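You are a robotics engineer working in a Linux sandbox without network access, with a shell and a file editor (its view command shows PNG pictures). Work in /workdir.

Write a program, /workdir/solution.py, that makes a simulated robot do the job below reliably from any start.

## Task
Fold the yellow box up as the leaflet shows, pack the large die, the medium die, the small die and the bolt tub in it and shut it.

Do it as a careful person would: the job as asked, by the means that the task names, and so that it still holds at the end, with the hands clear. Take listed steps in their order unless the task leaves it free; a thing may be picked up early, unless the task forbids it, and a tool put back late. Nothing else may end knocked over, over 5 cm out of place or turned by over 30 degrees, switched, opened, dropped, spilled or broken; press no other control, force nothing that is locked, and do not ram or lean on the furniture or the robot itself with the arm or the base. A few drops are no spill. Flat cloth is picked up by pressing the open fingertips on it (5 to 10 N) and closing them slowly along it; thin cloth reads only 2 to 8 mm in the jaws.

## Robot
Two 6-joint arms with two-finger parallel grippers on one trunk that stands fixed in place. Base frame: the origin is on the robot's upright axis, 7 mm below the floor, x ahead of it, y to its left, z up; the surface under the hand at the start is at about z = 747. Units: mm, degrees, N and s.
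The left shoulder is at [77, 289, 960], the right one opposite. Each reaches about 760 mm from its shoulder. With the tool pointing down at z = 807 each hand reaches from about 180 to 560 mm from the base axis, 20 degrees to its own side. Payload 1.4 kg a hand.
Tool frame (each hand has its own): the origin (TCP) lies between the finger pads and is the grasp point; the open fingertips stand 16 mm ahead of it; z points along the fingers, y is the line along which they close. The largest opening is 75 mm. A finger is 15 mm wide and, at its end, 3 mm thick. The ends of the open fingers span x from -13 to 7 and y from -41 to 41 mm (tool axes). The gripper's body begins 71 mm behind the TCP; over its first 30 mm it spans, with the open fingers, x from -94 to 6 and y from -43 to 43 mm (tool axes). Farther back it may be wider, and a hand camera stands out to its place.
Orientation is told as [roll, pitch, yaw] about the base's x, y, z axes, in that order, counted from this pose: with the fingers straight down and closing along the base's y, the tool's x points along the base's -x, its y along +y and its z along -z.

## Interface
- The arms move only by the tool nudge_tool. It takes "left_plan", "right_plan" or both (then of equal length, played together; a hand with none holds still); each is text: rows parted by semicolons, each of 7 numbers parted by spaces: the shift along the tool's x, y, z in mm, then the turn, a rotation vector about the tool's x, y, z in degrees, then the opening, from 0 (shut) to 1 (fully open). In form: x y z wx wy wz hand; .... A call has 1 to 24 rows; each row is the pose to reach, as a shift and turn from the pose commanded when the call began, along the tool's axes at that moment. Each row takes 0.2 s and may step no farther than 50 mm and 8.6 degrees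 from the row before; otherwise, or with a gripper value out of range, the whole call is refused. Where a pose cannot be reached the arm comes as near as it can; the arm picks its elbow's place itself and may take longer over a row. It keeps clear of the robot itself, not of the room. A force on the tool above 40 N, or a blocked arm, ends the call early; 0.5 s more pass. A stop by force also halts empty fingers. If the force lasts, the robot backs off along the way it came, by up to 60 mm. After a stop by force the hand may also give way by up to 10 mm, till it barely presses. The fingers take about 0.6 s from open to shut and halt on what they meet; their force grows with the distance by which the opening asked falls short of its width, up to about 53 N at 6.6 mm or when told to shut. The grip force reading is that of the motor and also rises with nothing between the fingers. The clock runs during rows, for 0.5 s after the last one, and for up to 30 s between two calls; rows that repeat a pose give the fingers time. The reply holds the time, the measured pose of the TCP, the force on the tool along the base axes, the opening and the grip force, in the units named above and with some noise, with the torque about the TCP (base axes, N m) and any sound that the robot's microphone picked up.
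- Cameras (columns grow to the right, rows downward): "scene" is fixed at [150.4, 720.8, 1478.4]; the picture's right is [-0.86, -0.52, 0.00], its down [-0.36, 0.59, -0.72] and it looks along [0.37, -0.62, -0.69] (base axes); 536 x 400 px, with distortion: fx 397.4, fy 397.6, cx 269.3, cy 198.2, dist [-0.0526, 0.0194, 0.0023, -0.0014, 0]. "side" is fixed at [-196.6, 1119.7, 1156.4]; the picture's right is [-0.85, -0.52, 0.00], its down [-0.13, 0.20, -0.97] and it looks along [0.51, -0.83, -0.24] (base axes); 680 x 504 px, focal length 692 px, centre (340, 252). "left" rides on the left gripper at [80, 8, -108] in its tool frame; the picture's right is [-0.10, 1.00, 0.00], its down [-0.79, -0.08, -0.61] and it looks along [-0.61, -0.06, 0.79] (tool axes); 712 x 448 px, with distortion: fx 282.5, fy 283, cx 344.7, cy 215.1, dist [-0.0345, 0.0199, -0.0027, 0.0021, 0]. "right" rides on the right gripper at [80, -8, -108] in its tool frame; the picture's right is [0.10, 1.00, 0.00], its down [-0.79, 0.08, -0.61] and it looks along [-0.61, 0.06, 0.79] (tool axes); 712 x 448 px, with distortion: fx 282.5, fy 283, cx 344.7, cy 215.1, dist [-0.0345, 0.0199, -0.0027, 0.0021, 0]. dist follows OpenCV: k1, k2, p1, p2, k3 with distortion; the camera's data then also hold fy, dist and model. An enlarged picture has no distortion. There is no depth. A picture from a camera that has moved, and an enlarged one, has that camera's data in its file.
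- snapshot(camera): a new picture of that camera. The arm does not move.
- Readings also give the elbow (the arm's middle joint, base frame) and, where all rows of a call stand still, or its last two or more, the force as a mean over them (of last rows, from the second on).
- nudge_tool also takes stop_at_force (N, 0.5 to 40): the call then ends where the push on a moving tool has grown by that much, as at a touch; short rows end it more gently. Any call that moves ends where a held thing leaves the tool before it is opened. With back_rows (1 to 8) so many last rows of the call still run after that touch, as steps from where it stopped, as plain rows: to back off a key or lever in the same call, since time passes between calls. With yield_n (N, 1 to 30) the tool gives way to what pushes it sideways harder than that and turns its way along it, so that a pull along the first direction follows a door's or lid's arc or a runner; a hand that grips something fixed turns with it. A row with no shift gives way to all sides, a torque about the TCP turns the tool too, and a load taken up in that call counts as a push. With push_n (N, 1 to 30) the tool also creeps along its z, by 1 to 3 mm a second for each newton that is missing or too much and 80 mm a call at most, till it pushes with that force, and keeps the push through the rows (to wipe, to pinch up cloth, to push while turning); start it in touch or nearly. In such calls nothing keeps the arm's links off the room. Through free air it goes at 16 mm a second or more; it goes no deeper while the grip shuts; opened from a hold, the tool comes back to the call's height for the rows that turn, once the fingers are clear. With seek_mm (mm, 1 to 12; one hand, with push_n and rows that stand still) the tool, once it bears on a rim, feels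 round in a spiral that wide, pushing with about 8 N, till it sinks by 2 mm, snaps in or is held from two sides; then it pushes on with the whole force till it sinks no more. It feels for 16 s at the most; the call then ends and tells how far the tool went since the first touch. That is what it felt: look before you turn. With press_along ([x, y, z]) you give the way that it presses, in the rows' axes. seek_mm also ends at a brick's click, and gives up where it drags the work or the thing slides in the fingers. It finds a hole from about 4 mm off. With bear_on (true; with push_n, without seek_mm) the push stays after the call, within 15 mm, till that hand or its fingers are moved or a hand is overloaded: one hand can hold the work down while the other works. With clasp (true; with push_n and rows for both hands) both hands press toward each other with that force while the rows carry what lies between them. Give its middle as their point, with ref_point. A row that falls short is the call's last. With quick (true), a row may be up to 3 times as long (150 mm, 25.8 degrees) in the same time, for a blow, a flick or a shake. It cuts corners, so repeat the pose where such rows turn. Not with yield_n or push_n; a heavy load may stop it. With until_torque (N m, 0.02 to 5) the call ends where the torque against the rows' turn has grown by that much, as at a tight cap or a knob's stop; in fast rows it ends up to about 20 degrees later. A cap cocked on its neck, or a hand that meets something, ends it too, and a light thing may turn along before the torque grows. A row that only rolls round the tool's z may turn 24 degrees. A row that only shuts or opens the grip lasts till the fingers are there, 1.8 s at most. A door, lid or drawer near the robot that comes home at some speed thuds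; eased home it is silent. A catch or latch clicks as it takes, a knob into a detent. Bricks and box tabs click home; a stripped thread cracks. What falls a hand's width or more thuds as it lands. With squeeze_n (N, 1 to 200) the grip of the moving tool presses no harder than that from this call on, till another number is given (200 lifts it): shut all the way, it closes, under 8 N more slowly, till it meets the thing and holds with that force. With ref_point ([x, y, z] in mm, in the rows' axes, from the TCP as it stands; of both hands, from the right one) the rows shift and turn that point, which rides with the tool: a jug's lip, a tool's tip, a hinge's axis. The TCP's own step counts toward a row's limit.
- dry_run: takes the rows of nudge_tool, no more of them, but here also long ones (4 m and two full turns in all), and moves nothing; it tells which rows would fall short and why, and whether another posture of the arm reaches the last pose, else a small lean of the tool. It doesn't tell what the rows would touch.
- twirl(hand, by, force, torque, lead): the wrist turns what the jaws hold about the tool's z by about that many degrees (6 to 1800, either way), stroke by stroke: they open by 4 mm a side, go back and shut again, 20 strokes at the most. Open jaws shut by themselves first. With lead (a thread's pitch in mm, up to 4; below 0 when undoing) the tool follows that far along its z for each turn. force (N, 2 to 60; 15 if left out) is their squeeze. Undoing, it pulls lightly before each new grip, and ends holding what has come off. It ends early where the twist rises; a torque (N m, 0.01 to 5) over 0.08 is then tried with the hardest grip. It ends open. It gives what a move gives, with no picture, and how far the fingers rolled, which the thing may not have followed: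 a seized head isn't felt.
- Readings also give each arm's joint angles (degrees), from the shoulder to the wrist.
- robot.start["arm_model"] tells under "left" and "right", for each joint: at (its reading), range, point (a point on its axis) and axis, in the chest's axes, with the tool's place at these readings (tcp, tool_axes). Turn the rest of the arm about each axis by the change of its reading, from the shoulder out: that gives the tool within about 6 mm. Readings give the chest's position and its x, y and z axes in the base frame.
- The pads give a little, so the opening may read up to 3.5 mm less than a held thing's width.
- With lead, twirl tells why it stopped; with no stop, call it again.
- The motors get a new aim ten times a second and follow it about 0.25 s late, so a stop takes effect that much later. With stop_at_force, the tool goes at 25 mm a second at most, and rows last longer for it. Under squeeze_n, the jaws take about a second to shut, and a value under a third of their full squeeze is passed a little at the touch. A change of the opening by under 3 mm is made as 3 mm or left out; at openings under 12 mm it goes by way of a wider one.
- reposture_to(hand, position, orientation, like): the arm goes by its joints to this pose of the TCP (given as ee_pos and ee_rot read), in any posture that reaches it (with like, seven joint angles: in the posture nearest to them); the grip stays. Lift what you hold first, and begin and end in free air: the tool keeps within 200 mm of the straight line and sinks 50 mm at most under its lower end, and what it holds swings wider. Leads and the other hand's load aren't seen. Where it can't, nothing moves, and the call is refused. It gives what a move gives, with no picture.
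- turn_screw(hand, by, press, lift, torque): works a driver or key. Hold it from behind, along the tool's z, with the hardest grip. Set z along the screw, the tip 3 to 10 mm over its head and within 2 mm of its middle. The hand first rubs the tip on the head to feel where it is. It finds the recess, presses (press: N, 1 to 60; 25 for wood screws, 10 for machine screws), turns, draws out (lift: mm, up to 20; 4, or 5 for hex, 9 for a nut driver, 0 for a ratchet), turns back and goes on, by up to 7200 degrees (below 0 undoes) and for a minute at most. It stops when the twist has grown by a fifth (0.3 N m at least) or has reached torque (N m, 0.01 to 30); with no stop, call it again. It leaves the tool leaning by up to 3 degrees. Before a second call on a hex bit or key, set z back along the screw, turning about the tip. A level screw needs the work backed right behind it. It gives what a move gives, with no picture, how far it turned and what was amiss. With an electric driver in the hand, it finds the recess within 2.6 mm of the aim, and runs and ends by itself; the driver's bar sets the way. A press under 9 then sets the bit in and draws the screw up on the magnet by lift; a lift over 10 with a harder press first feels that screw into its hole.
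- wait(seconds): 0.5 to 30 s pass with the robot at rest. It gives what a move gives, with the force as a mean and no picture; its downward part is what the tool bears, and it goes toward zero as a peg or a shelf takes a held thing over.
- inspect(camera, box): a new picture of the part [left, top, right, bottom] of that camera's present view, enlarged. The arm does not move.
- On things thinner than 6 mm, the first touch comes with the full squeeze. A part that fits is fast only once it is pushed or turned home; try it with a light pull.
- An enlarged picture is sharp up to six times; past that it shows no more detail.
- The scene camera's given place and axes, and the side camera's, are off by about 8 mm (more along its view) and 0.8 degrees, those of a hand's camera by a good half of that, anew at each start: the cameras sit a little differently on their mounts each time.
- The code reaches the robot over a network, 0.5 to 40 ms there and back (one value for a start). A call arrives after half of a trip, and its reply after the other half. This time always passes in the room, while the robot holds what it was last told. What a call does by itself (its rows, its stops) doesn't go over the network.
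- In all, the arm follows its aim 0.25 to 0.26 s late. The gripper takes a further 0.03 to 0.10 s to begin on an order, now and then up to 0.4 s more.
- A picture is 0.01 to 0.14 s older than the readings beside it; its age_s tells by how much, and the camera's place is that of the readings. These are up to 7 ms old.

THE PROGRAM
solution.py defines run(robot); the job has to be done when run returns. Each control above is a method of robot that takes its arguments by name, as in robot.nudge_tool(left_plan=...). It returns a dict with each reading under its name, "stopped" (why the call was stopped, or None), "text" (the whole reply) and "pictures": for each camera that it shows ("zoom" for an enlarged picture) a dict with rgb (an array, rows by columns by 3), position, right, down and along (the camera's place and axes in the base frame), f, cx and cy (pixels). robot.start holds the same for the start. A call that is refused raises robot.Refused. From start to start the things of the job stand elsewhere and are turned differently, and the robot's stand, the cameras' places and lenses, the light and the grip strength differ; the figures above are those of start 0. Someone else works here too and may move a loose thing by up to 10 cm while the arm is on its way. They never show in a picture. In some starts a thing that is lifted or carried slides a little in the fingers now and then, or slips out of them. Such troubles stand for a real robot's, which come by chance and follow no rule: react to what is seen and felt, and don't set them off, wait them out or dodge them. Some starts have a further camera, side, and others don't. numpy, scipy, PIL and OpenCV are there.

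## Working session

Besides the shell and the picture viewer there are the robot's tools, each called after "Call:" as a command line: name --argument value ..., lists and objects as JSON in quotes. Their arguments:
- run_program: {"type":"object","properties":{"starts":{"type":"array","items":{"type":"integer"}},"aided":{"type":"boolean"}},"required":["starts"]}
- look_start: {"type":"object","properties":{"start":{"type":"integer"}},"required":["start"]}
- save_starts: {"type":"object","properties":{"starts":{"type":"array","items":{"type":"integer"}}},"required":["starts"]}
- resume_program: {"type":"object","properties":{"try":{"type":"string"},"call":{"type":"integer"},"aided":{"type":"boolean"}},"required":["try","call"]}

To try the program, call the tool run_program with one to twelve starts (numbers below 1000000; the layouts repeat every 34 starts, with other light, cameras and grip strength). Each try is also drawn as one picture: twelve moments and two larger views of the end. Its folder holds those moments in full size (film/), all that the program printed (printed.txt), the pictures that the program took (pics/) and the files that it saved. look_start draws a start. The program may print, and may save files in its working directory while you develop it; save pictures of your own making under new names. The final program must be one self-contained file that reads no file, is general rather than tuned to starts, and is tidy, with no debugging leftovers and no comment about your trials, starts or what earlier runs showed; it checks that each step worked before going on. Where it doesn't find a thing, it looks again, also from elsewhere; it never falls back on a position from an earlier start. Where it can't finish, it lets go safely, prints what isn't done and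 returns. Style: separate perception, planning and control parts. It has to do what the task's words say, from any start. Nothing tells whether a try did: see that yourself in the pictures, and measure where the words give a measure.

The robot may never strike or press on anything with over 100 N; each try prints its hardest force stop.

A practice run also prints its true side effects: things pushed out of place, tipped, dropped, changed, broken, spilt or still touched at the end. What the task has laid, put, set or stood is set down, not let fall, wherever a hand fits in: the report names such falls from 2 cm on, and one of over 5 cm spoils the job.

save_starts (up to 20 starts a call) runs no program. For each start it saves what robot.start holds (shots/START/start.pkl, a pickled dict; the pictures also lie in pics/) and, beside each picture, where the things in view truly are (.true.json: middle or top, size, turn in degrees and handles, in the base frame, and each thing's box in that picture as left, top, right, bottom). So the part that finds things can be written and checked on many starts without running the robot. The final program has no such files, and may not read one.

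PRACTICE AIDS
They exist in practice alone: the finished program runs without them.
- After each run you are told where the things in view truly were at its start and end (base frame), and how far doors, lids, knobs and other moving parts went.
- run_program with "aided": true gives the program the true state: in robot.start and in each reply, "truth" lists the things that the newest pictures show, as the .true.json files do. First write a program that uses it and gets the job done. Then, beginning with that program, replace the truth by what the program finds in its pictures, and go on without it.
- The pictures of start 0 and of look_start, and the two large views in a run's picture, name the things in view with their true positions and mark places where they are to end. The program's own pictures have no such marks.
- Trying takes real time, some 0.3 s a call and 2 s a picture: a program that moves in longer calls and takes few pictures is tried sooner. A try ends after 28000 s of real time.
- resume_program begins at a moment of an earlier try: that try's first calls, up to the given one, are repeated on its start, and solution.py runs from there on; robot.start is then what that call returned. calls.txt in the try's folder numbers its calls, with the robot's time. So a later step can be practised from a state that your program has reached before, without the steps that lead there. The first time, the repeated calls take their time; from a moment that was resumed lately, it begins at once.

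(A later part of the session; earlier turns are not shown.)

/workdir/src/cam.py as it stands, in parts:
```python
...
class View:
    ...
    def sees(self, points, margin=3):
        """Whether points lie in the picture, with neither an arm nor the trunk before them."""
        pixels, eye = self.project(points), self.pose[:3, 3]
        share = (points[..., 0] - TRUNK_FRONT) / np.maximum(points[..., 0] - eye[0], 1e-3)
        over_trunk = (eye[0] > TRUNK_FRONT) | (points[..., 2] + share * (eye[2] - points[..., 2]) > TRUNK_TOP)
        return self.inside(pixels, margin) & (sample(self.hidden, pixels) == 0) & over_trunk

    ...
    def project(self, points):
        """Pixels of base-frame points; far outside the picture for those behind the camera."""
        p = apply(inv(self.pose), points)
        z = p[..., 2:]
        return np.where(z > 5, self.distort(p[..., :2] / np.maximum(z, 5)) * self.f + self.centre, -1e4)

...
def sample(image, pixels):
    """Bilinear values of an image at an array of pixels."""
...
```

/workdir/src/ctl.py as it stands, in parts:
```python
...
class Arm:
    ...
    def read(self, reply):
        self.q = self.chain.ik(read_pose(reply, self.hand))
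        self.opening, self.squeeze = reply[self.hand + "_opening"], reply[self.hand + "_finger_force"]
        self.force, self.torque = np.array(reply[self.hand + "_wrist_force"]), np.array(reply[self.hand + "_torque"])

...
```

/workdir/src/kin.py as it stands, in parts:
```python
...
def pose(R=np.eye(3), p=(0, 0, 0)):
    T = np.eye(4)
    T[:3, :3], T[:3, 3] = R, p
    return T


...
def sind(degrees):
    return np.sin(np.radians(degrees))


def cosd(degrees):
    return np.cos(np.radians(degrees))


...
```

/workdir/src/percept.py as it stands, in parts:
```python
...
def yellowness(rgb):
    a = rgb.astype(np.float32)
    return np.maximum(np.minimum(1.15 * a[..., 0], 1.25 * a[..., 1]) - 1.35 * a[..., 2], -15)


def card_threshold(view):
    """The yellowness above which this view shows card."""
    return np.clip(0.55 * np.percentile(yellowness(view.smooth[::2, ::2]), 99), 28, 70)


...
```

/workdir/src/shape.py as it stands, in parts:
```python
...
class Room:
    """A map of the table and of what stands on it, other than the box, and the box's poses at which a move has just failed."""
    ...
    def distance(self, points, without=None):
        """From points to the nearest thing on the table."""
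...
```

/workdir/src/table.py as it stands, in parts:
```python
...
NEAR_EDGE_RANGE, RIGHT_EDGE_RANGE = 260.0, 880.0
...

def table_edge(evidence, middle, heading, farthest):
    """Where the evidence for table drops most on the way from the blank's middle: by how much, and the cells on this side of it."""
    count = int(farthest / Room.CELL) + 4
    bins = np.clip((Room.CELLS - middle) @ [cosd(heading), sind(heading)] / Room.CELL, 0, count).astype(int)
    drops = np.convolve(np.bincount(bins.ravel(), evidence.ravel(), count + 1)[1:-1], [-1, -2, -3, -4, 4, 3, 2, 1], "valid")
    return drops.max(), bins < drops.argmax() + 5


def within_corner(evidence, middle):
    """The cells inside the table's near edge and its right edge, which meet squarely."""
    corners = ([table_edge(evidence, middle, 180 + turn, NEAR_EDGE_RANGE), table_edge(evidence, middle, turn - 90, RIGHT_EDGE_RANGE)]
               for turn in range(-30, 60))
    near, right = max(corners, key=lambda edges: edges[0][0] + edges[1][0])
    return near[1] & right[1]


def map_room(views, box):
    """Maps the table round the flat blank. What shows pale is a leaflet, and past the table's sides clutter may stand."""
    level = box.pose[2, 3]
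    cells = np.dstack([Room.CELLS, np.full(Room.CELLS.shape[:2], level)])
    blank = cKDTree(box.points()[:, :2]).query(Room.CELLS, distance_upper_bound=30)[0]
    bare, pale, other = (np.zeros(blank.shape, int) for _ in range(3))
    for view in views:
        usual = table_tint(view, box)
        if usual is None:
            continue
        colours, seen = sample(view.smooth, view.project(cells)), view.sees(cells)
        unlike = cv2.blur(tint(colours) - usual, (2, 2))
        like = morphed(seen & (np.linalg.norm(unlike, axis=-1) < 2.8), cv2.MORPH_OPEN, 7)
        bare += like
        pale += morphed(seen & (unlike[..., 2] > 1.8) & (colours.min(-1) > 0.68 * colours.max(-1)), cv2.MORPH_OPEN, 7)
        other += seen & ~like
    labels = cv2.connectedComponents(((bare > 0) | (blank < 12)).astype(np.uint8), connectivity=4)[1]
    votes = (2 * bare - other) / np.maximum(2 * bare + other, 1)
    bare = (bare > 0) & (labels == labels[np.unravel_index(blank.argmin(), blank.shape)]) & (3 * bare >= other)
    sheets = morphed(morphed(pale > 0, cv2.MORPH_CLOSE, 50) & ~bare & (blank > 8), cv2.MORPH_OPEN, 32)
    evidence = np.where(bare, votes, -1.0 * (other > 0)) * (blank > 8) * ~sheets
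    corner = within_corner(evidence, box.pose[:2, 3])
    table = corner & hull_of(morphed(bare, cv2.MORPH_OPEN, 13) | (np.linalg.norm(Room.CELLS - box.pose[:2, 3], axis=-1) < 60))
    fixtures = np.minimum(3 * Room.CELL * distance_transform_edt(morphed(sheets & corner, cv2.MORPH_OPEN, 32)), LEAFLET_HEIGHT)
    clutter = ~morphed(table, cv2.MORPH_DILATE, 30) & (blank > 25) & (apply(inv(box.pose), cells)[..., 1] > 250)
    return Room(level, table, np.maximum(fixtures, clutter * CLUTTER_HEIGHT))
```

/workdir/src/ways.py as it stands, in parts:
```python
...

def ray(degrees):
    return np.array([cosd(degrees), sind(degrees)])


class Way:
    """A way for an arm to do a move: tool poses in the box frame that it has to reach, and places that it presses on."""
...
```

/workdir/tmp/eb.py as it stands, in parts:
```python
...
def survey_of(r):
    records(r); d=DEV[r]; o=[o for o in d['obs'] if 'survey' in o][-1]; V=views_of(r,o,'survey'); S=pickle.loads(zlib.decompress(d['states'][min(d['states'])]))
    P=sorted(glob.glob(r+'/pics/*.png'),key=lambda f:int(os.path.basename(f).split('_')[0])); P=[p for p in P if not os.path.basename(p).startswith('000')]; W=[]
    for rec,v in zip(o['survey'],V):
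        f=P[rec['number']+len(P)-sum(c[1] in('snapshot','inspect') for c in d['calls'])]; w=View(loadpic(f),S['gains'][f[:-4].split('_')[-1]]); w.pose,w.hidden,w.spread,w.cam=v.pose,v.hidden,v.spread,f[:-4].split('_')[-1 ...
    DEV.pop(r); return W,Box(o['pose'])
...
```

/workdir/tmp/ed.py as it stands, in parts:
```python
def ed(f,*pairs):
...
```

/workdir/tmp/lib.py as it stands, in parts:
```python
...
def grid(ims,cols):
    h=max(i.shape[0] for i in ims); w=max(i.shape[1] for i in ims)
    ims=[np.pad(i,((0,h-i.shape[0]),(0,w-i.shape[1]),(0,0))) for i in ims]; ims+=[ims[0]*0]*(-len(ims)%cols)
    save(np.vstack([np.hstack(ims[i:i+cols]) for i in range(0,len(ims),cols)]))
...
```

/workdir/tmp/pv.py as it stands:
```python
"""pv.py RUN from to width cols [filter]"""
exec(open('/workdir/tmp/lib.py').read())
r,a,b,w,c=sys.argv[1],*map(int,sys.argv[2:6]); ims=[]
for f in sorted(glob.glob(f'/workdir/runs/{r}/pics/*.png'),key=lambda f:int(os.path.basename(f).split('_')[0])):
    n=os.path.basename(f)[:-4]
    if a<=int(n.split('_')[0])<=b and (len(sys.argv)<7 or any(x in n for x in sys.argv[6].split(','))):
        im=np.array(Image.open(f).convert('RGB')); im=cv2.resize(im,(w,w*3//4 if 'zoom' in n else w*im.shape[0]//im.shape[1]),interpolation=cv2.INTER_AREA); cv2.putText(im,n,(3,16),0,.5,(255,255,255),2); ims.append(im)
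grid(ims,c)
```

View /workdir/tmp/m.png

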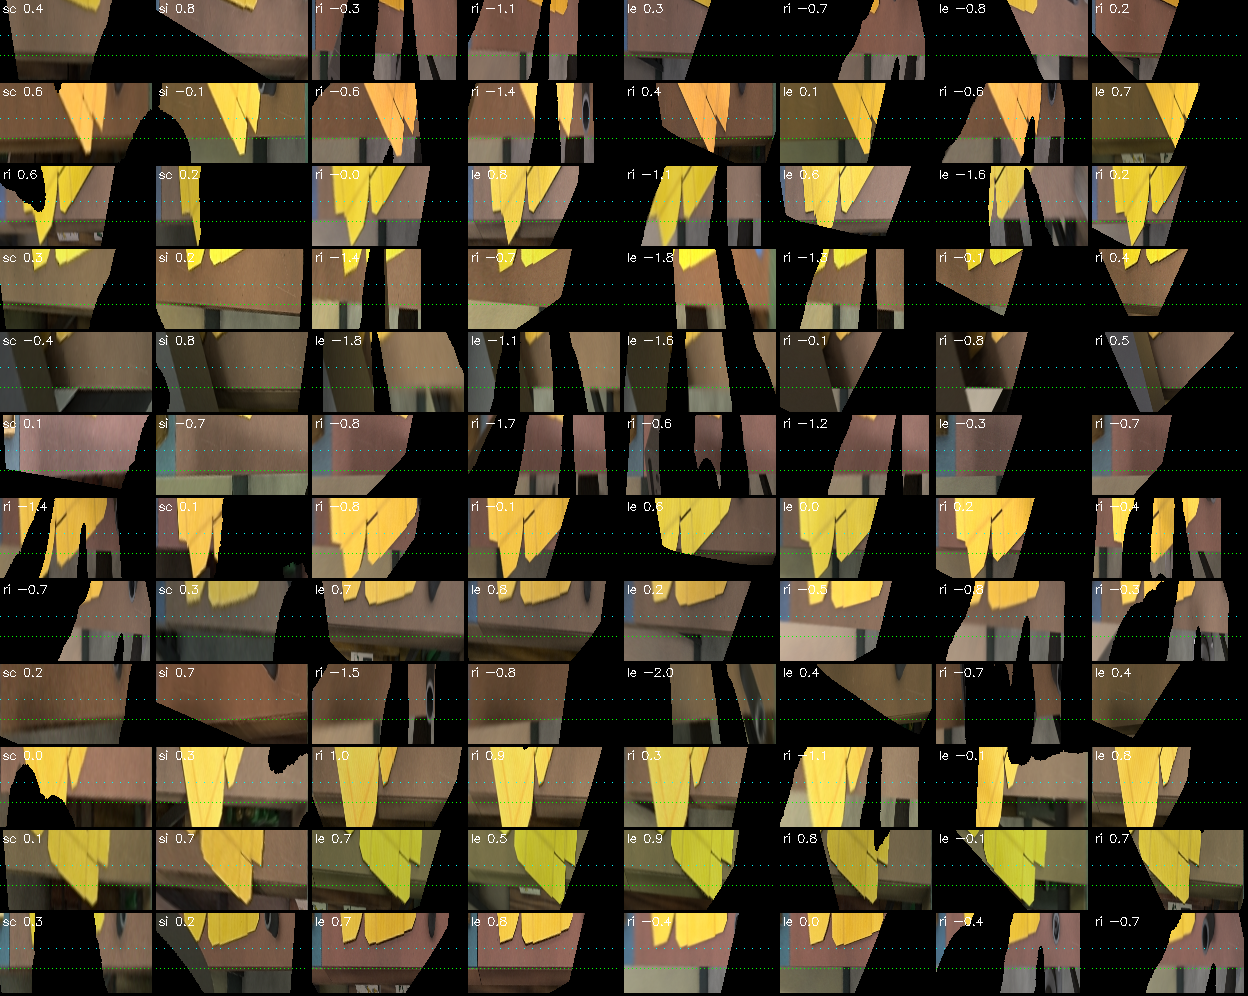

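```bash
cd /workdir; cat src/cam.py | sed -n 1,59p; grep -n "def yellowness" -B1 -A14 src/percept.py; cat > tmp/e.py <<'E'
exec(open('tmp/ed.py').read())
ed('table',('def table_edge','def map_room'),'''def table_edge(evidence, middle, heading, farthest):
    """Where the evidence for table drops most on the way from the blank's middle: by how much, the heading and the distance."""
    count = int(farthest / Room.CELL) + 4
    bins = np.clip((Room.CELLS - middle) @ ray(heading) / Room.CELL, 0, count).astype(int)
    drops = np.convolve(np.bincount(bins.ravel(), evidence.ravel(), count + 1)[1:-1], [-1, -2, -3, -4, 4, 3, 2, 1], "valid")
    return drops.max(), heading, (drops.argmax() + 5) * Room.CELL


def upper_edge(views, middle, heading, distance):
    """The table's front face may pass for its top. The top ends at the first line along which all views change colour."""
    outs, alongs = distance + np.arange(-66, 40, 1.5), np.arange(-380, 381, 5)
    places = np.multiply.outer(outs, [*ray(heading), 0])[:, None] + np.multiply.outer(alongs, [*ray(heading + 90), 0]) + middle
    changes = np.zeros(places.shape[:2])
    for view in views:
        colours = sample(view.smooth, view.project(places))
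        usable = cv2.erode((view.sees(places) & (yellowness(colours) < card_threshold(view))).astype(np.uint8), np.ones((9, 5)))
        logs = cv2.blur(np.log(colours + 6), (5, 1))
        changes[1:-1] += usable[1:-1] * (np.minimum(np.linalg.norm(logs[2:] - logs[:-2], axis=-1) / 0.14, 1) - 0.2)
    turns, rows = np.arange(-4, 4.1, 0.25), np.arange(len(outs))
    slanted = np.clip(rows[:, None, None] - np.rint(np.outer(sind(turns), alongs) / 1.5).astype(int), 0, rows[-1])
    scores = changes[slanted, np.arange(len(alongs))].sum(-1)
    first = (scores.max(1) >= 0.7 * scores.max()).argmax()
    row, turn = np.unravel_index(scores[:first + 4].argmax(), scores.shape)
    return (heading + turns[turn], outs[row]) if scores.max() > 40 else (heading, distance)


def within_corner(evidence, views, middle):
    """The cells inside the table's near edge and its right edge, which meet squarely."""
    corners = ([table_edge(evidence, middle[:2], *way) for way in ((180 + turn, NEAR_EDGE_RANGE), (turn - 90, RIGHT_EDGE_RANGE))]
               for turn in range(-30, 60))
    near, right = max(corners, key=lambda edges: edges[0][0] + edges[1][0])
    edges = upper_edge(views, middle, *near[1:]), right[1:]
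    return np.all([(Room.CELLS - middle[:2]) @ ray(heading) < distance for heading, distance in edges], 0)


''','within_corner(evidence, box.pose[:2, 3])','within_corner(evidence, views, box.pose[:3, 3])')
ed('ways','''def ray(degrees):
    return np.array([cosd(degrees), sind(degrees)])


''','')
E
cat tmp/ed.py; grep -n "def sind" -B5 -A5 src/kin.py
```

```text
# ====================================================================================================
# Perception: the box, the table and the items in the pictures, and the calibration
# ====================================================================================================

class View:
    """One picture with its lens and the camera's pose (x right, y down, z along)."""

    def __init__(self, picture, gains=1.0):
        self.rgb = np.ascontiguousarray(picture["rgb"])
        self.smooth = cv2.GaussianBlur((self.rgb * gains).astype(np.float32), (0, 0), 0.7)
        self.height, self.width = self.rgb.shape[:2]
        self.f = np.array([picture["f"], picture.get("fy", picture["f"])], float)
        self.centre = np.array([picture["cx"], picture["cy"]], float) - 0.5
        self.dist = np.array(picture.get("dist", np.zeros(5)), float)
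        axes = np.array([picture["right"], picture["down"], picture["along"]], float).T
        self.pose = pose(Rotation.from_matrix(axes).as_matrix(), picture["position"])
        self.hidden = np.zeros((self.height, self.width), np.uint8)
        self.spread = np.repeat([0.03, 0.3], 3)

    def hide(self, centres, radii):
        """Marks the pixels that these balls cover."""
        depths = apply(inv(self.pose), centres)[:, 2]
        for pixel, radius, depth in zip(self.project(centres), radii, depths):
            if depth > radius + 25:
                cv2.circle(self.hidden, tuple(np.rint(pixel).astype(int).tolist()), int(radius / depth * self.f[0]), 1, -1)

    def sees(self, points, margin=3):
        """Whether points lie in the picture, with neither an arm nor the trunk before them."""
        pixels, eye = self.project(points), self.pose[:3, 3]
        share = (points[..., 0] - TRUNK_FRONT) / np.maximum(points[..., 0] - eye[0], 1e-3)
        over_trunk = (eye[0] > TRUNK_FRONT) | (points[..., 2] + share * (eye[2] - points[..., 2]) > TRUNK_TOP)
        return self.inside(pixels, margin) & (sample(self.hidden, pixels) == 0) & over_trunk

    def distort(self, xy):
        k1, k2, p1, p2, k3 = self.dist
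        x, y = xy[..., 0], xy[..., 1]
        r2 = np.minimum(x * x + y * y, 4.0)
        k = 1 + r2 * (k1 + r2 * (k2 + r2 * k3))
        return np.stack([x * k + 2 * p1 * x * y + p2 * (r2 + 2 * x * x),
                         y * k + p1 * (r2 + 2 * y * y) + 2 * p2 * x * y], -1)

    def project(self, points):
        """Pixels of base-frame points; far outside the picture for those behind the camera."""
        p = apply(inv(self.pose), points)
        z = p[..., 2:]
        return np.where(z > 5, self.distort(p[..., :2] / np.maximum(z, 5)) * self.f + self.centre, -1e4)

    def inside(self, pixels, margin=0):
        return ((pixels >= margin) & (pixels <= np.array([self.width, self.height]) - 1 - margin)).all(-1)


def sample(image, pixels):
    """Bilinear values of an image at an array of pixels."""
    p = np.asarray(pixels, np.float32).reshape(-1, 2)
    pad = 1000 - len(p) % 1000
    p = np.concatenate([p, np.zeros((pad, 2), np.float32)]).reshape(-1, 1000, 2)
    out = cv2.remap(image, p, None, cv2.INTER_LINEAR, borderMode=cv2.BORDER_REPLICATE)
    out = out.reshape((-1,) + image.shape[2:])
    return out[:len(out) - pad].reshape(np.shape(pixels)[:-1] + image.shape[2:])
11-
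12:def yellowness(rgb):
13-    a = rgb.astype(np.float32)
14-    return np.maximum(np.minimum(1.15 * a[..., 0], 1.25 * a[..., 1]) - 1.35 * a[..., 2], -15)
15-
16-
17-def card_threshold(view):
18-    """The yellowness above which this view shows card."""
19-    return np.clip(0.55 * np.percentile(yellowness(view.smooth[::2, ::2]), 99), 28, 70)
20-
21-
22-def search_blank(view, z, yaws=np.arange(-180, 180, 4.0), cell=4.0):
23-    """Coarse pose of the flat blank on the level z, and the share of it that shows yellow."""
24-    xs, ys = np.arange(-100, 1100, cell), np.arange(-550, 850, cell)
25-    grid = np.stack([*np.meshgrid(xs, ys), np.full((len(ys), len(xs)), z)], -1)
26-    pixels = view.project(grid)
def ed(f,*pairs):
    p=f if '/' in f else f'/workdir/src/{f}.py'; s=open(p).read()
    for a,b in zip(pairs[::2],pairs[1::2]):
        if isinstance(a,tuple):
            i=s.index(a[0]); j=s.index(a[1],i) if a[1] else len(s); s=s[:i]+b+s[j:]
        else:
            assert s.count(a)==1,(f,a,s.count(a)); s=s.replace(a,b)
    open(p,'w').write(s)
98-def read_pose(reply, hand):
99-    R = Rotation.from_euler("xyz", reply[hand + "_ee_rot"], degrees=True).as_matrix() @ TOOL_DOWN
100-    return pose(R, reply[hand + "_ee_pos"])
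101-
102-
103:def sind(degrees):
104-    return np.sin(np.radians(degrees))
105-
106-
107-def cosd(degrees):
108-    return np.cos(np.radians(degrees))
```

```bash
cd /workdir; cat >> tmp/e.py <<'E'
ed('kin','''    return np.cos(np.radians(degrees))
''','''    return np.cos(np.radians(degrees))


def ray(degrees):
    return np.array([cosd(degrees), sind(degrees)])
''')
E
python tmp/e.py; cat >> tmp/eb.py <<'E'
if sys.argv[1]=='fit':
  ue=upper_edge; G=[]; seen=set()
  def upper_edge(*a): x=ue(*a); G.append((a[2:],x)); return x
  for r in sorted(sum((glob.glob('/workdir/runs/'+a+'*') for a in sys.argv[2:]),[]))[::-1]:
    s=int(r.split('start')[1])
    if s in seen: continue
    try: W,box=survey_of(r)
    except Exception: continue
    if len(W)<5: continue
    seen.add(s); map_room(W,box); (h0,d0),(h,dist)=G[-1]
    O,A=np.meshgrid(np.arange(-42,26,1.),np.arange(-380,380,5.),indexing='ij'); P=np.dstack([box.pose[:2,3]+(dist+O)[...,None]*ray(h)+A[...,None]*ray(h+90),O*0+box.pose[2,3]])
    im=(sum(sample(v.smooth,v.project(P))*v.sees(P)[...,None] for v in W)/np.maximum(sum(v.sees(P) for v in W),1)[...,None]*1.3).clip(0,255).astype(np.uint8); im[42,::8]=(0,255,0)
    cv2.putText(im,'%d/%d %+.0f %+.1f'%(s,s%34,dist-d0,h-h0),(2,12),0,.4,(0,0,255),1); ims.append(np.pad(im,((0,3),(0,4),(0,0))))
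  grid(ims,8)
E
time python tmp/eb.py fit 15 14
```

```text
real	1m2.788s
user	0m59.135s
sys	0m2.851s
```

View /workdir/tmp/m.png

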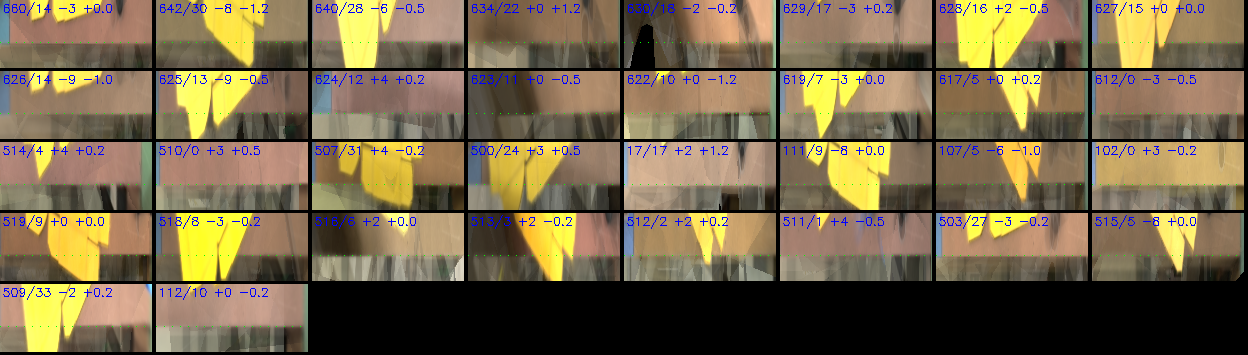

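View /workdir/runs/158_start634/film.png

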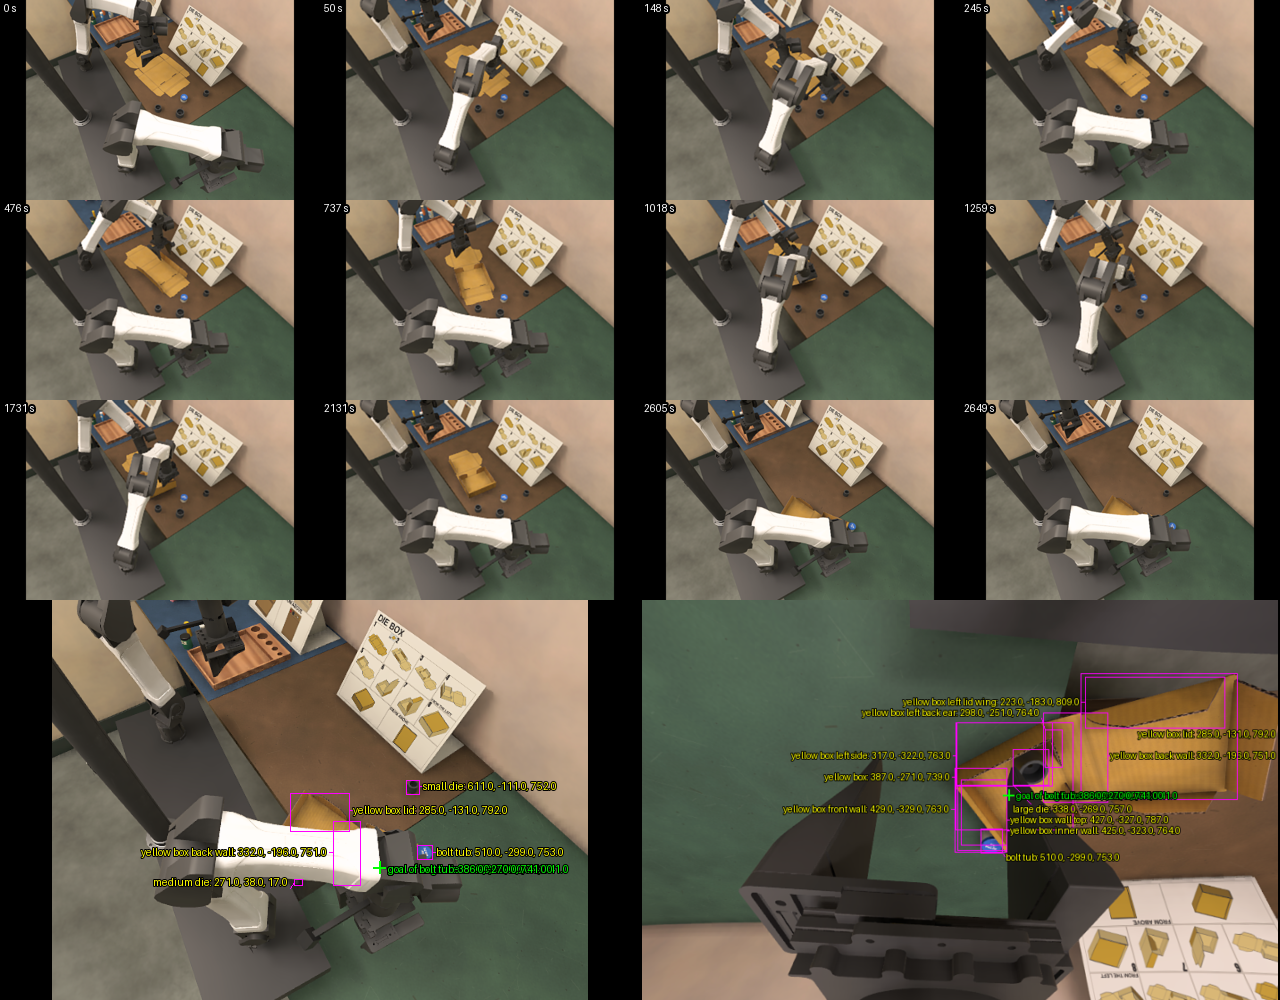

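```bash
cd /workdir; cat src/packing.py; awk '$2>2100' runs/158_start634/calls.txt | awk '{printf "%s %s %s; ",$1,$2,substr($4,1,1)}' | cut -c1-2200; ls runs/158_start634/pics | sort -n | grep png | tail -130 | sed 's/.png//' | tr '\n' ' ' | cut -c1-1400
```

```text
LID_RANGES = {"back": (10, 92), "lid": (-10, 98)}
LID_HOLD = 82.0


def take_up(bench, item, way):
    """Finds an item close by, grips it and lifts it."""
    rig, arm, grip = bench.rig, way.arm, way.keys[0]
    bench.make_way(arm, way.keys)
    bench.travel(arm, grip @ APPROACH, way.opening)
    rig.settle(arm, tolerance=3)
    seen_at, likeness = sight(item, bench.eyes.from_hand(arm), bench.box)
    if likeness < ITEM_SEEN or np.linalg.norm(seen_at - item.place) > 22:
        raise Hindered(f"the {item.name} is not where it was")
    grip = pose(p=seen_at - item.place) @ grip
    rig.go({arm: [grip @ APPROACH, grip @ pose(p=(0, 0, -10))]}, 60)
    rig.settle(arm, tolerance=2)
    rig.go({arm: grip}, 40)
    rig.set_grip({arm: 0}, squeeze_n=25 if item.lidded else 45)
    check_hold(arm, item)
    item.place = None
    rig.go({arm: Step(arm.pose_at(raised(arm, grip, bench.room.level + 50)), force=(0, 0, item.weight))}, 80)
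    check_hold(arm, item)


def check_hold(arm, item):
    if arm.opening < item.radius or arm.squeeze < 10:
        raise Hindered(f"the {item.name} is not in the hand")


def set_down(bench, item, way):
    """Carries the held item to its place, stands it there and looks whether it does stand."""
    rig, arm, release = bench.rig, way.arm, way.keys[1]
    bench.travel(arm, above(release, OVER_WALL), weight=item.weight)
    rig.settle(arm, tolerance=2)
    check_hold(arm, item)
    rig.go({arm: [Step(above(release, 8), force=(0, 0, item.weight)), Step(release, force=(0, 0, -3), speed=15)]}, 50)
    check_hold(arm, item)
    rig.go({arm: [Step(release, arm.opening + 12)] * 3 + [above(release, OVER_WALL)]}, 70, squeeze_n=200)
    rig.set_grip({arm: 1})
    item.place, likeness, _ = pinpoint(item, way.place, [bench.eyes.from_hand(arm)], bench.box)
    if likeness < ITEM_SEEN:
        bench.find()


def transfer(bench, item, way):
    if way.cost > OUT_OF_REACH:
        raise GiveUp(f"the {item.name} is out of reach")
    try:
        take_up(bench, item, way)
        set_down(bench, item, way)
        item.shifts += 1
    except Hindered:
        item.failures.append(way)
        raise


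def way_aside(bench, item):
    """The way to stand an item on a free part of the table that is easy to reach."""
    return best_transfer(bench.room, bench.box, bench.rig.arms, item, free_places(bench.room, bench.box, bench.rig.right, item))


def is_packed(box, item):
    return panel_at(apply(inv(box.pose), item.place[None])[:, :2])[0] == 0


def pack(bench, item):
    """Puts an item into a free corner of the box; one that stands too far off is first brought nearer."""
    way = best_transfer(bench.room, bench.box, bench.rig.arms, item, free_corners(bench.room, bench.box, item))
    if way.cost > 12 and item.shifts < 3 and (aside := way_aside(bench, item)).cost < way.cost - 6:
        way = aside
    transfer(bench, item, way)


def on_flap(hinge, lid, flap, along, deeper=0.0, force=(0, 0)):
    """The waypoint, seen from the front wall's crease, with shut fingers on the flap of the lowered lid."""
    place = [-2 * FLOOR_HALF - deeper, WALL] + LID * ray(90 - lid) + along * ray(90 - lid - flap)
    return hinge.step(np.maximum(place, (-np.inf, WALL + 8)), -40, 0, force=force)


def is_past(front, arm):
    """Whether the fingers have got in over the front wall, so that the flap has not caught on it."""
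    return front.place_of(arm)[0][0] < -2 * TOP


def tuck_flap(bench, lowering, tucking, deeper):
    """One hand pushes the flap in and the other lowers the lid. Tells whether that sank so far that the flap must be inside."""
    rig, upper, lower = bench.rig, lowering.arm, tucking.arm
    bench.glance([lower], {"lid": (50, 77)})
    hinge, front = lowering.hinge.on(bench.box), tucking.hinge.on(bench.box)
    lid, flap = bench.box.folds["back"] + bench.box.folds["lid"] - 90, min(bench.box.folds["flap"], 60)
    if lid > 70:
        rig.go({upper: on_lid(hinge, 90, lid, LID_HOLD, -35, (-1, -2))}, 30)
    misread = hinge.place_of(upper)[0][1] - under_lid(90, lid, LID_HOLD)[1]
    rig.go({lower: on_flap(front, lid, flap - 28, 36)})
    rig.settle(lower, tolerance=2)
    rig.go({lower: [on_flap(front, lid, angle, along, more, 2 * ray(-lid - angle))
                    for angle, along, more in np.linspace((flap, 32, 0), (113, 35, deeper), 5)]}, 30)
    bench.note("tucked", lower)
    if not is_past(front, lower):
        rig.go({upper: on_lid(hinge, 90, 56, LID_HOLD, -35), lower: on_flap(front, 60, 115, 35, deeper, (-2, 1))}, 30)
    for press in (5, 9) if is_past(front, lower) else ():
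        rig.go({upper: on_lid(hinge, 90, 80, LID_HOLD, -35, (-1, -press)),
                lower: on_flap(front, 80, 108, 15, deeper, (-2, -press / 4))}, 20)
        bench.note("lowered", upper)
        if hinge.place_of(upper)[0][1] - np.clip(misread, -5, 4) < under_lid(90, 78, LID_HOLD)[1]:
            return True
    rig.go({upper: on_lid(hinge, 90, 61, LID_HOLD, -35),
            lower: [on_flap(front, 61, *place) for place in ((113, 20, deeper), (70, 34), (flap - 28, 65))]}, 30)
    return False


def shut_lid(bench, lowering, tucking):
    """One hand lowers the lid, the other tucks its flap in behind the front wall, and the first presses it home."""
    rig, upper, lower = bench.rig, lowering.arm, tucking.arm
    bench.make_way(upper, bench.box.pose @ lowering.keys)
    _, lid, along = raise_back_wall(bench, lowering, 92)
    hinge = lowering.hinge.on(bench.box)
    rig.go({upper: [on_lid(hinge, 90, *stage, -35) for stage in np.linspace((lid, along), (64, LID_HOLD), 6)[1:]]}, 50)
    rig.settle(upper, tolerance=2)
    bench.box = bench.box.folded({"back": 90, "lid": 64, "flap": min(bench.box.folds["flap"], 60)})
    bench.travel(lower, on_flap(tucking.hinge.on(bench.box), 64, bench.box.folds["flap"] - 28, 65).T, 0)
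    if not any(tuck_flap(bench, lowering, tucking, deeper) for deeper in (6, 11, 16)):
        raise Hindered("the flap does not go in")
    rig.go({lower: [tucking.hinge.on(bench.box).hand(place, -40) for place in ((8, 64), (60, 100))]}, 50)
    press_home(bench, lowering)


def press_home(bench, lowering):
    """Presses the lid down, lets go, and looks after a while whether it has stayed there."""
    rig, arm, hinge = bench.rig, lowering.arm, lowering.hinge.on(bench.box)
    rig.go({arm: on_lid(hinge, 90, 90, 100, -35, (0, -4))}, 30)
    for press in (8, 13, 18):
        rig.go({arm: on_lid(hinge, 90, 92, 100, -35, (0, -press))}, 30)
        bench.note("home", arm)
        if hinge.place_of(arm)[0][1] < WALL + 1:
            break
    rig.go({arm: [on_lid(hinge, 90, angle, 100, -35) for angle in (90, 70, 50, 20)]}, 50)
    bench.box = bench.box.folded({"back": 88, "lid": 91, "flap": 88, "near_wing": 92, "far_wing": 92})
    rig.take(rig.robot.wait(seconds=5))
    bench.observe(rig.arms, LID_RANGES)
960 2100.6 n; 961 2102.5 n; 962 2107.3 n; 963 2111.9 n; 964 2116.5 n; 965 2116.5 s; 966 2116.5 i; 967 2116.6 i; 968 2121.4 n; 969 2122.2 r; 970 2126.2 n; 971 2126.2 s; 972 2131.0 n; 973 2135.9 n; 974 2135.9 s; 975 2135.9 i; 976 2136.0 i; 977 2145.2 n; 978 2149.0 n; 979 2150.1 n; 980 2151.1 n; 981 2152.0 n; 982 2154.9 n; 983 2155.9 n; 984 2156.8 n; 985 2157.8 n; 986 2158.7 n; 987 2159.6 n; 988 2160.6 n; 989 2168.9 n; 990 2174.3 n; 991 2178.1 n; 992 2183.4 n; 993 2184.6 n; 994 2184.6 s; 995 2184.6 i; 996 2184.7 i; 997 2186.7 n; 998 2187.9 n; 999 2188.8 n; 1000 2189.7 n; 1001 2192.5 n; 1002 2194.5 n; 1003 2200.1 n; 1004 2201.2 n; 1005 2206.7 n; 1006 2207.8 n; 1007 2207.8 s; 1008 2207.9 i; 1009 2207.9 i; 1010 2210.2 n; 1011 2211.3 n; 1012 2212.3 n; 1013 2213.2 n; 1014 2216.2 n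; 1015 2218.1 n; 1016 2223.5 n; 1017 2225.5 n; 1018 2230.9 n; 1019 2231.9 n; 1020 2231.9 s; 1021 2231.9 i; 1022 2232.0 i; 1023 2235.5 n; 1024 2236.7 n; 1025 2237.6 n; 1026 2238.6 n; 1027 2241.5 n; 1028 2243.5 n; 1029 2248.1 n; 1030 2253.4 n; 1031 2258.6 n; 1032 2258.6 s; 1033 2258.7 i; 1034 2258.7 i; 1035 2264.6 n; 1036 2265.5 n; 1037 2265.6 s; 1038 2270.3 n; 1039 2275.2 n; 1040 2275.2 s; 1041 2275.3 i; 1042 2275.3 i; 1043 2284.1 n; 1044 2287.2 n; 1045 2288.3 n; 1046 2289.2 n; 1047 2292.2 n; 1048 2293.1 n; 1049 2294.0 n; 1050 2295.0 n; 1051 2295.9 n; 1052 2296.8 n; 1053 2297.8 n; 1054 2298.7 n; 1055 2307.1 n; 1056 2312.4 n; 1057 2317.4 n; 1058 2317.4 s; 1059 2317.5 i; 1060 2317.5 i; 1061 2319.4 n; 1062 2320.6 n; 1063 2321.5 n; 1064 2324.3 n; 1065 2326.2 n; 1066 2330.8 n; 1067 2335.8 n; 1068 2335.8 s; 1069 2335.9 i; 1070 2335.9 i; 1071 2340.5 n; 1072 2340.5 s; 1073 2345.3 n; 1074 2350.1 n; 1075 2350.2 s; 1076 2350.2 i; 1077 2350.2 i; 1078 2359.5 n; 1079 2360.7 n; 1080 2361.6 n; 1081 2362.5 n; 1082 2363.4 n; 1083 2366.0 n; 1084 2366.0 i; 1085 2366.1 i; 1086 2370.5 n; 1087 2371.4 n; 1088 2372.4 n; 1089 2373.9 n; 1090 2376.1 n; 1091 2379.7 n; 1092 2383.8 n; 1093 2383.9 s; 1094 2383.9 i; 1095 2383.9 i; 1096 2388.5 n; 1097 2392.5 n; 1098 2397.7 n; 1099 2397.7 i; 1100 2397.7 i; 1101 2402.8 n; 1102 2402.9 s; 1103 2408.3 n; 1104 2408.3 s; 1105 2439.6 n; 1106 2444.1 n; 1107 2445.1 n; 1108 2446.6 n; 1109 
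745_zoom 746_zoom 748_right 751_right 756_zoom 757_zoom 775_right 776_zoom 777_zoom 783_zoom 784_zoom 811_right 812_zoom 813_zoom 819_zoom 820_zoom 837_right 838_zoom 839_zoom 848_zoom 849_zoom 858_right 859_zoom 860_zoom 864_left 867_right 868_zoom 869_zoom 874_zoom 875_zoom 898_right 899_zoom 900_zoom 904_left 907_right 908_zoom 909_zoom 914_zoom 915_zoom 922_right 923_zoom 924_zoom 932_zoom 933_zoom 973_right 974_zoom 975_zoom 998_left 999_zoom 1000_zoom 1009_left 1010_zoom 1011_zoom 1019_left 1020_zoom 1021_zoom 1031_left 1032_zoom 1033_zoom 1037_left 1041_right 1042_zoom 1043_zoom 1061_left 1062_zoom 1063_zoom 1074_left 1075_zoom 1076_zoom 1087_left 1088_zoom 1089_zoom 1100_left 1101_zoom 1102_zoom 1105_left 1108_right 1109_zoom 1110_zoom 1126_left 1127_zoom 1128_zoom 1136_left 1137_zoom 1138_zoom 1140_left 1143_right 1144_zoom 1145_zoom 1153_zoom 1154_zoom 1162_left 1163_zoom 1164_zoom 1168_zoom 1169_zoom 1171_right 1173_right 1181_left 1182_zoom 1183_zoom 1192_zoom 1193_zoom 1199_left 1200_zoom 1201_zoom 1205_right 1216_right 1217_right 1218_zoom 1219_zoom 1225_left 1231_left 1235_right 1236_zoom 1237_zoom 1239_scene 1240_side 1242_left 1245_right 1246_zoom 1247_zoom 1249_scene 1250_side 1252_left 1256_right 1257_zoom 1258_zoom 1260_scene 1261_side 
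```

```bash
cd /workdir; python tmp/pv.py 158_start634 1199 1240 320 4; awk '$2>2470 && $2<2560' runs/158_start634/calls.txt | awk '{printf "%s %s %s; ",$1,$2,substr($4,1,1)}'
```

```text
1121 2470.2 n; 1122 2472.8 n; 1123 2472.8 i; 1124 2472.8 i; 1125 2476.4 n; 1126 2481.7 n; 1127 2483.8 n; 1128 2487.4 n; 1129 2487.4 s; 1130 2487.4 i; 1131 2487.5 i; 1132 2491.7 n; 1133 2494.9 n; 1134 2495.8 n; 1135 2495.8 s; 1136 2497.7 n; 1137 2498.6 n; 1138 2499.5 n; 1139 2500.7 n; 1140 2502.1 n; 1141 2503.4 n; 1142 2507.4 n; 1143 2509.9 n; 1144 2512.1 n; 1145 2513.0 n; 1146 2513.0 s; 1147 2513.1 s; 1148 2513.1 i; 1149 2513.2 i; 1150 2519.8 n; 1151 2525.7 n; 1152 2529.8 n; 1153 2530.8 n; 1154 2531.7 n; 1155 2531.7 s; 1156 2533.1 n; 1157 2535.2 n; 1158 2536.6 n; 1159 2538.7 n; 1160 2543.0 n; 1161 2543.0 s; 1162 2548.4 n; 1163 2549.3 n; 1164 2553.9 n; 1165 2553.9 s; 1166 2553.9 i; 1167 2554.0 i; 
```

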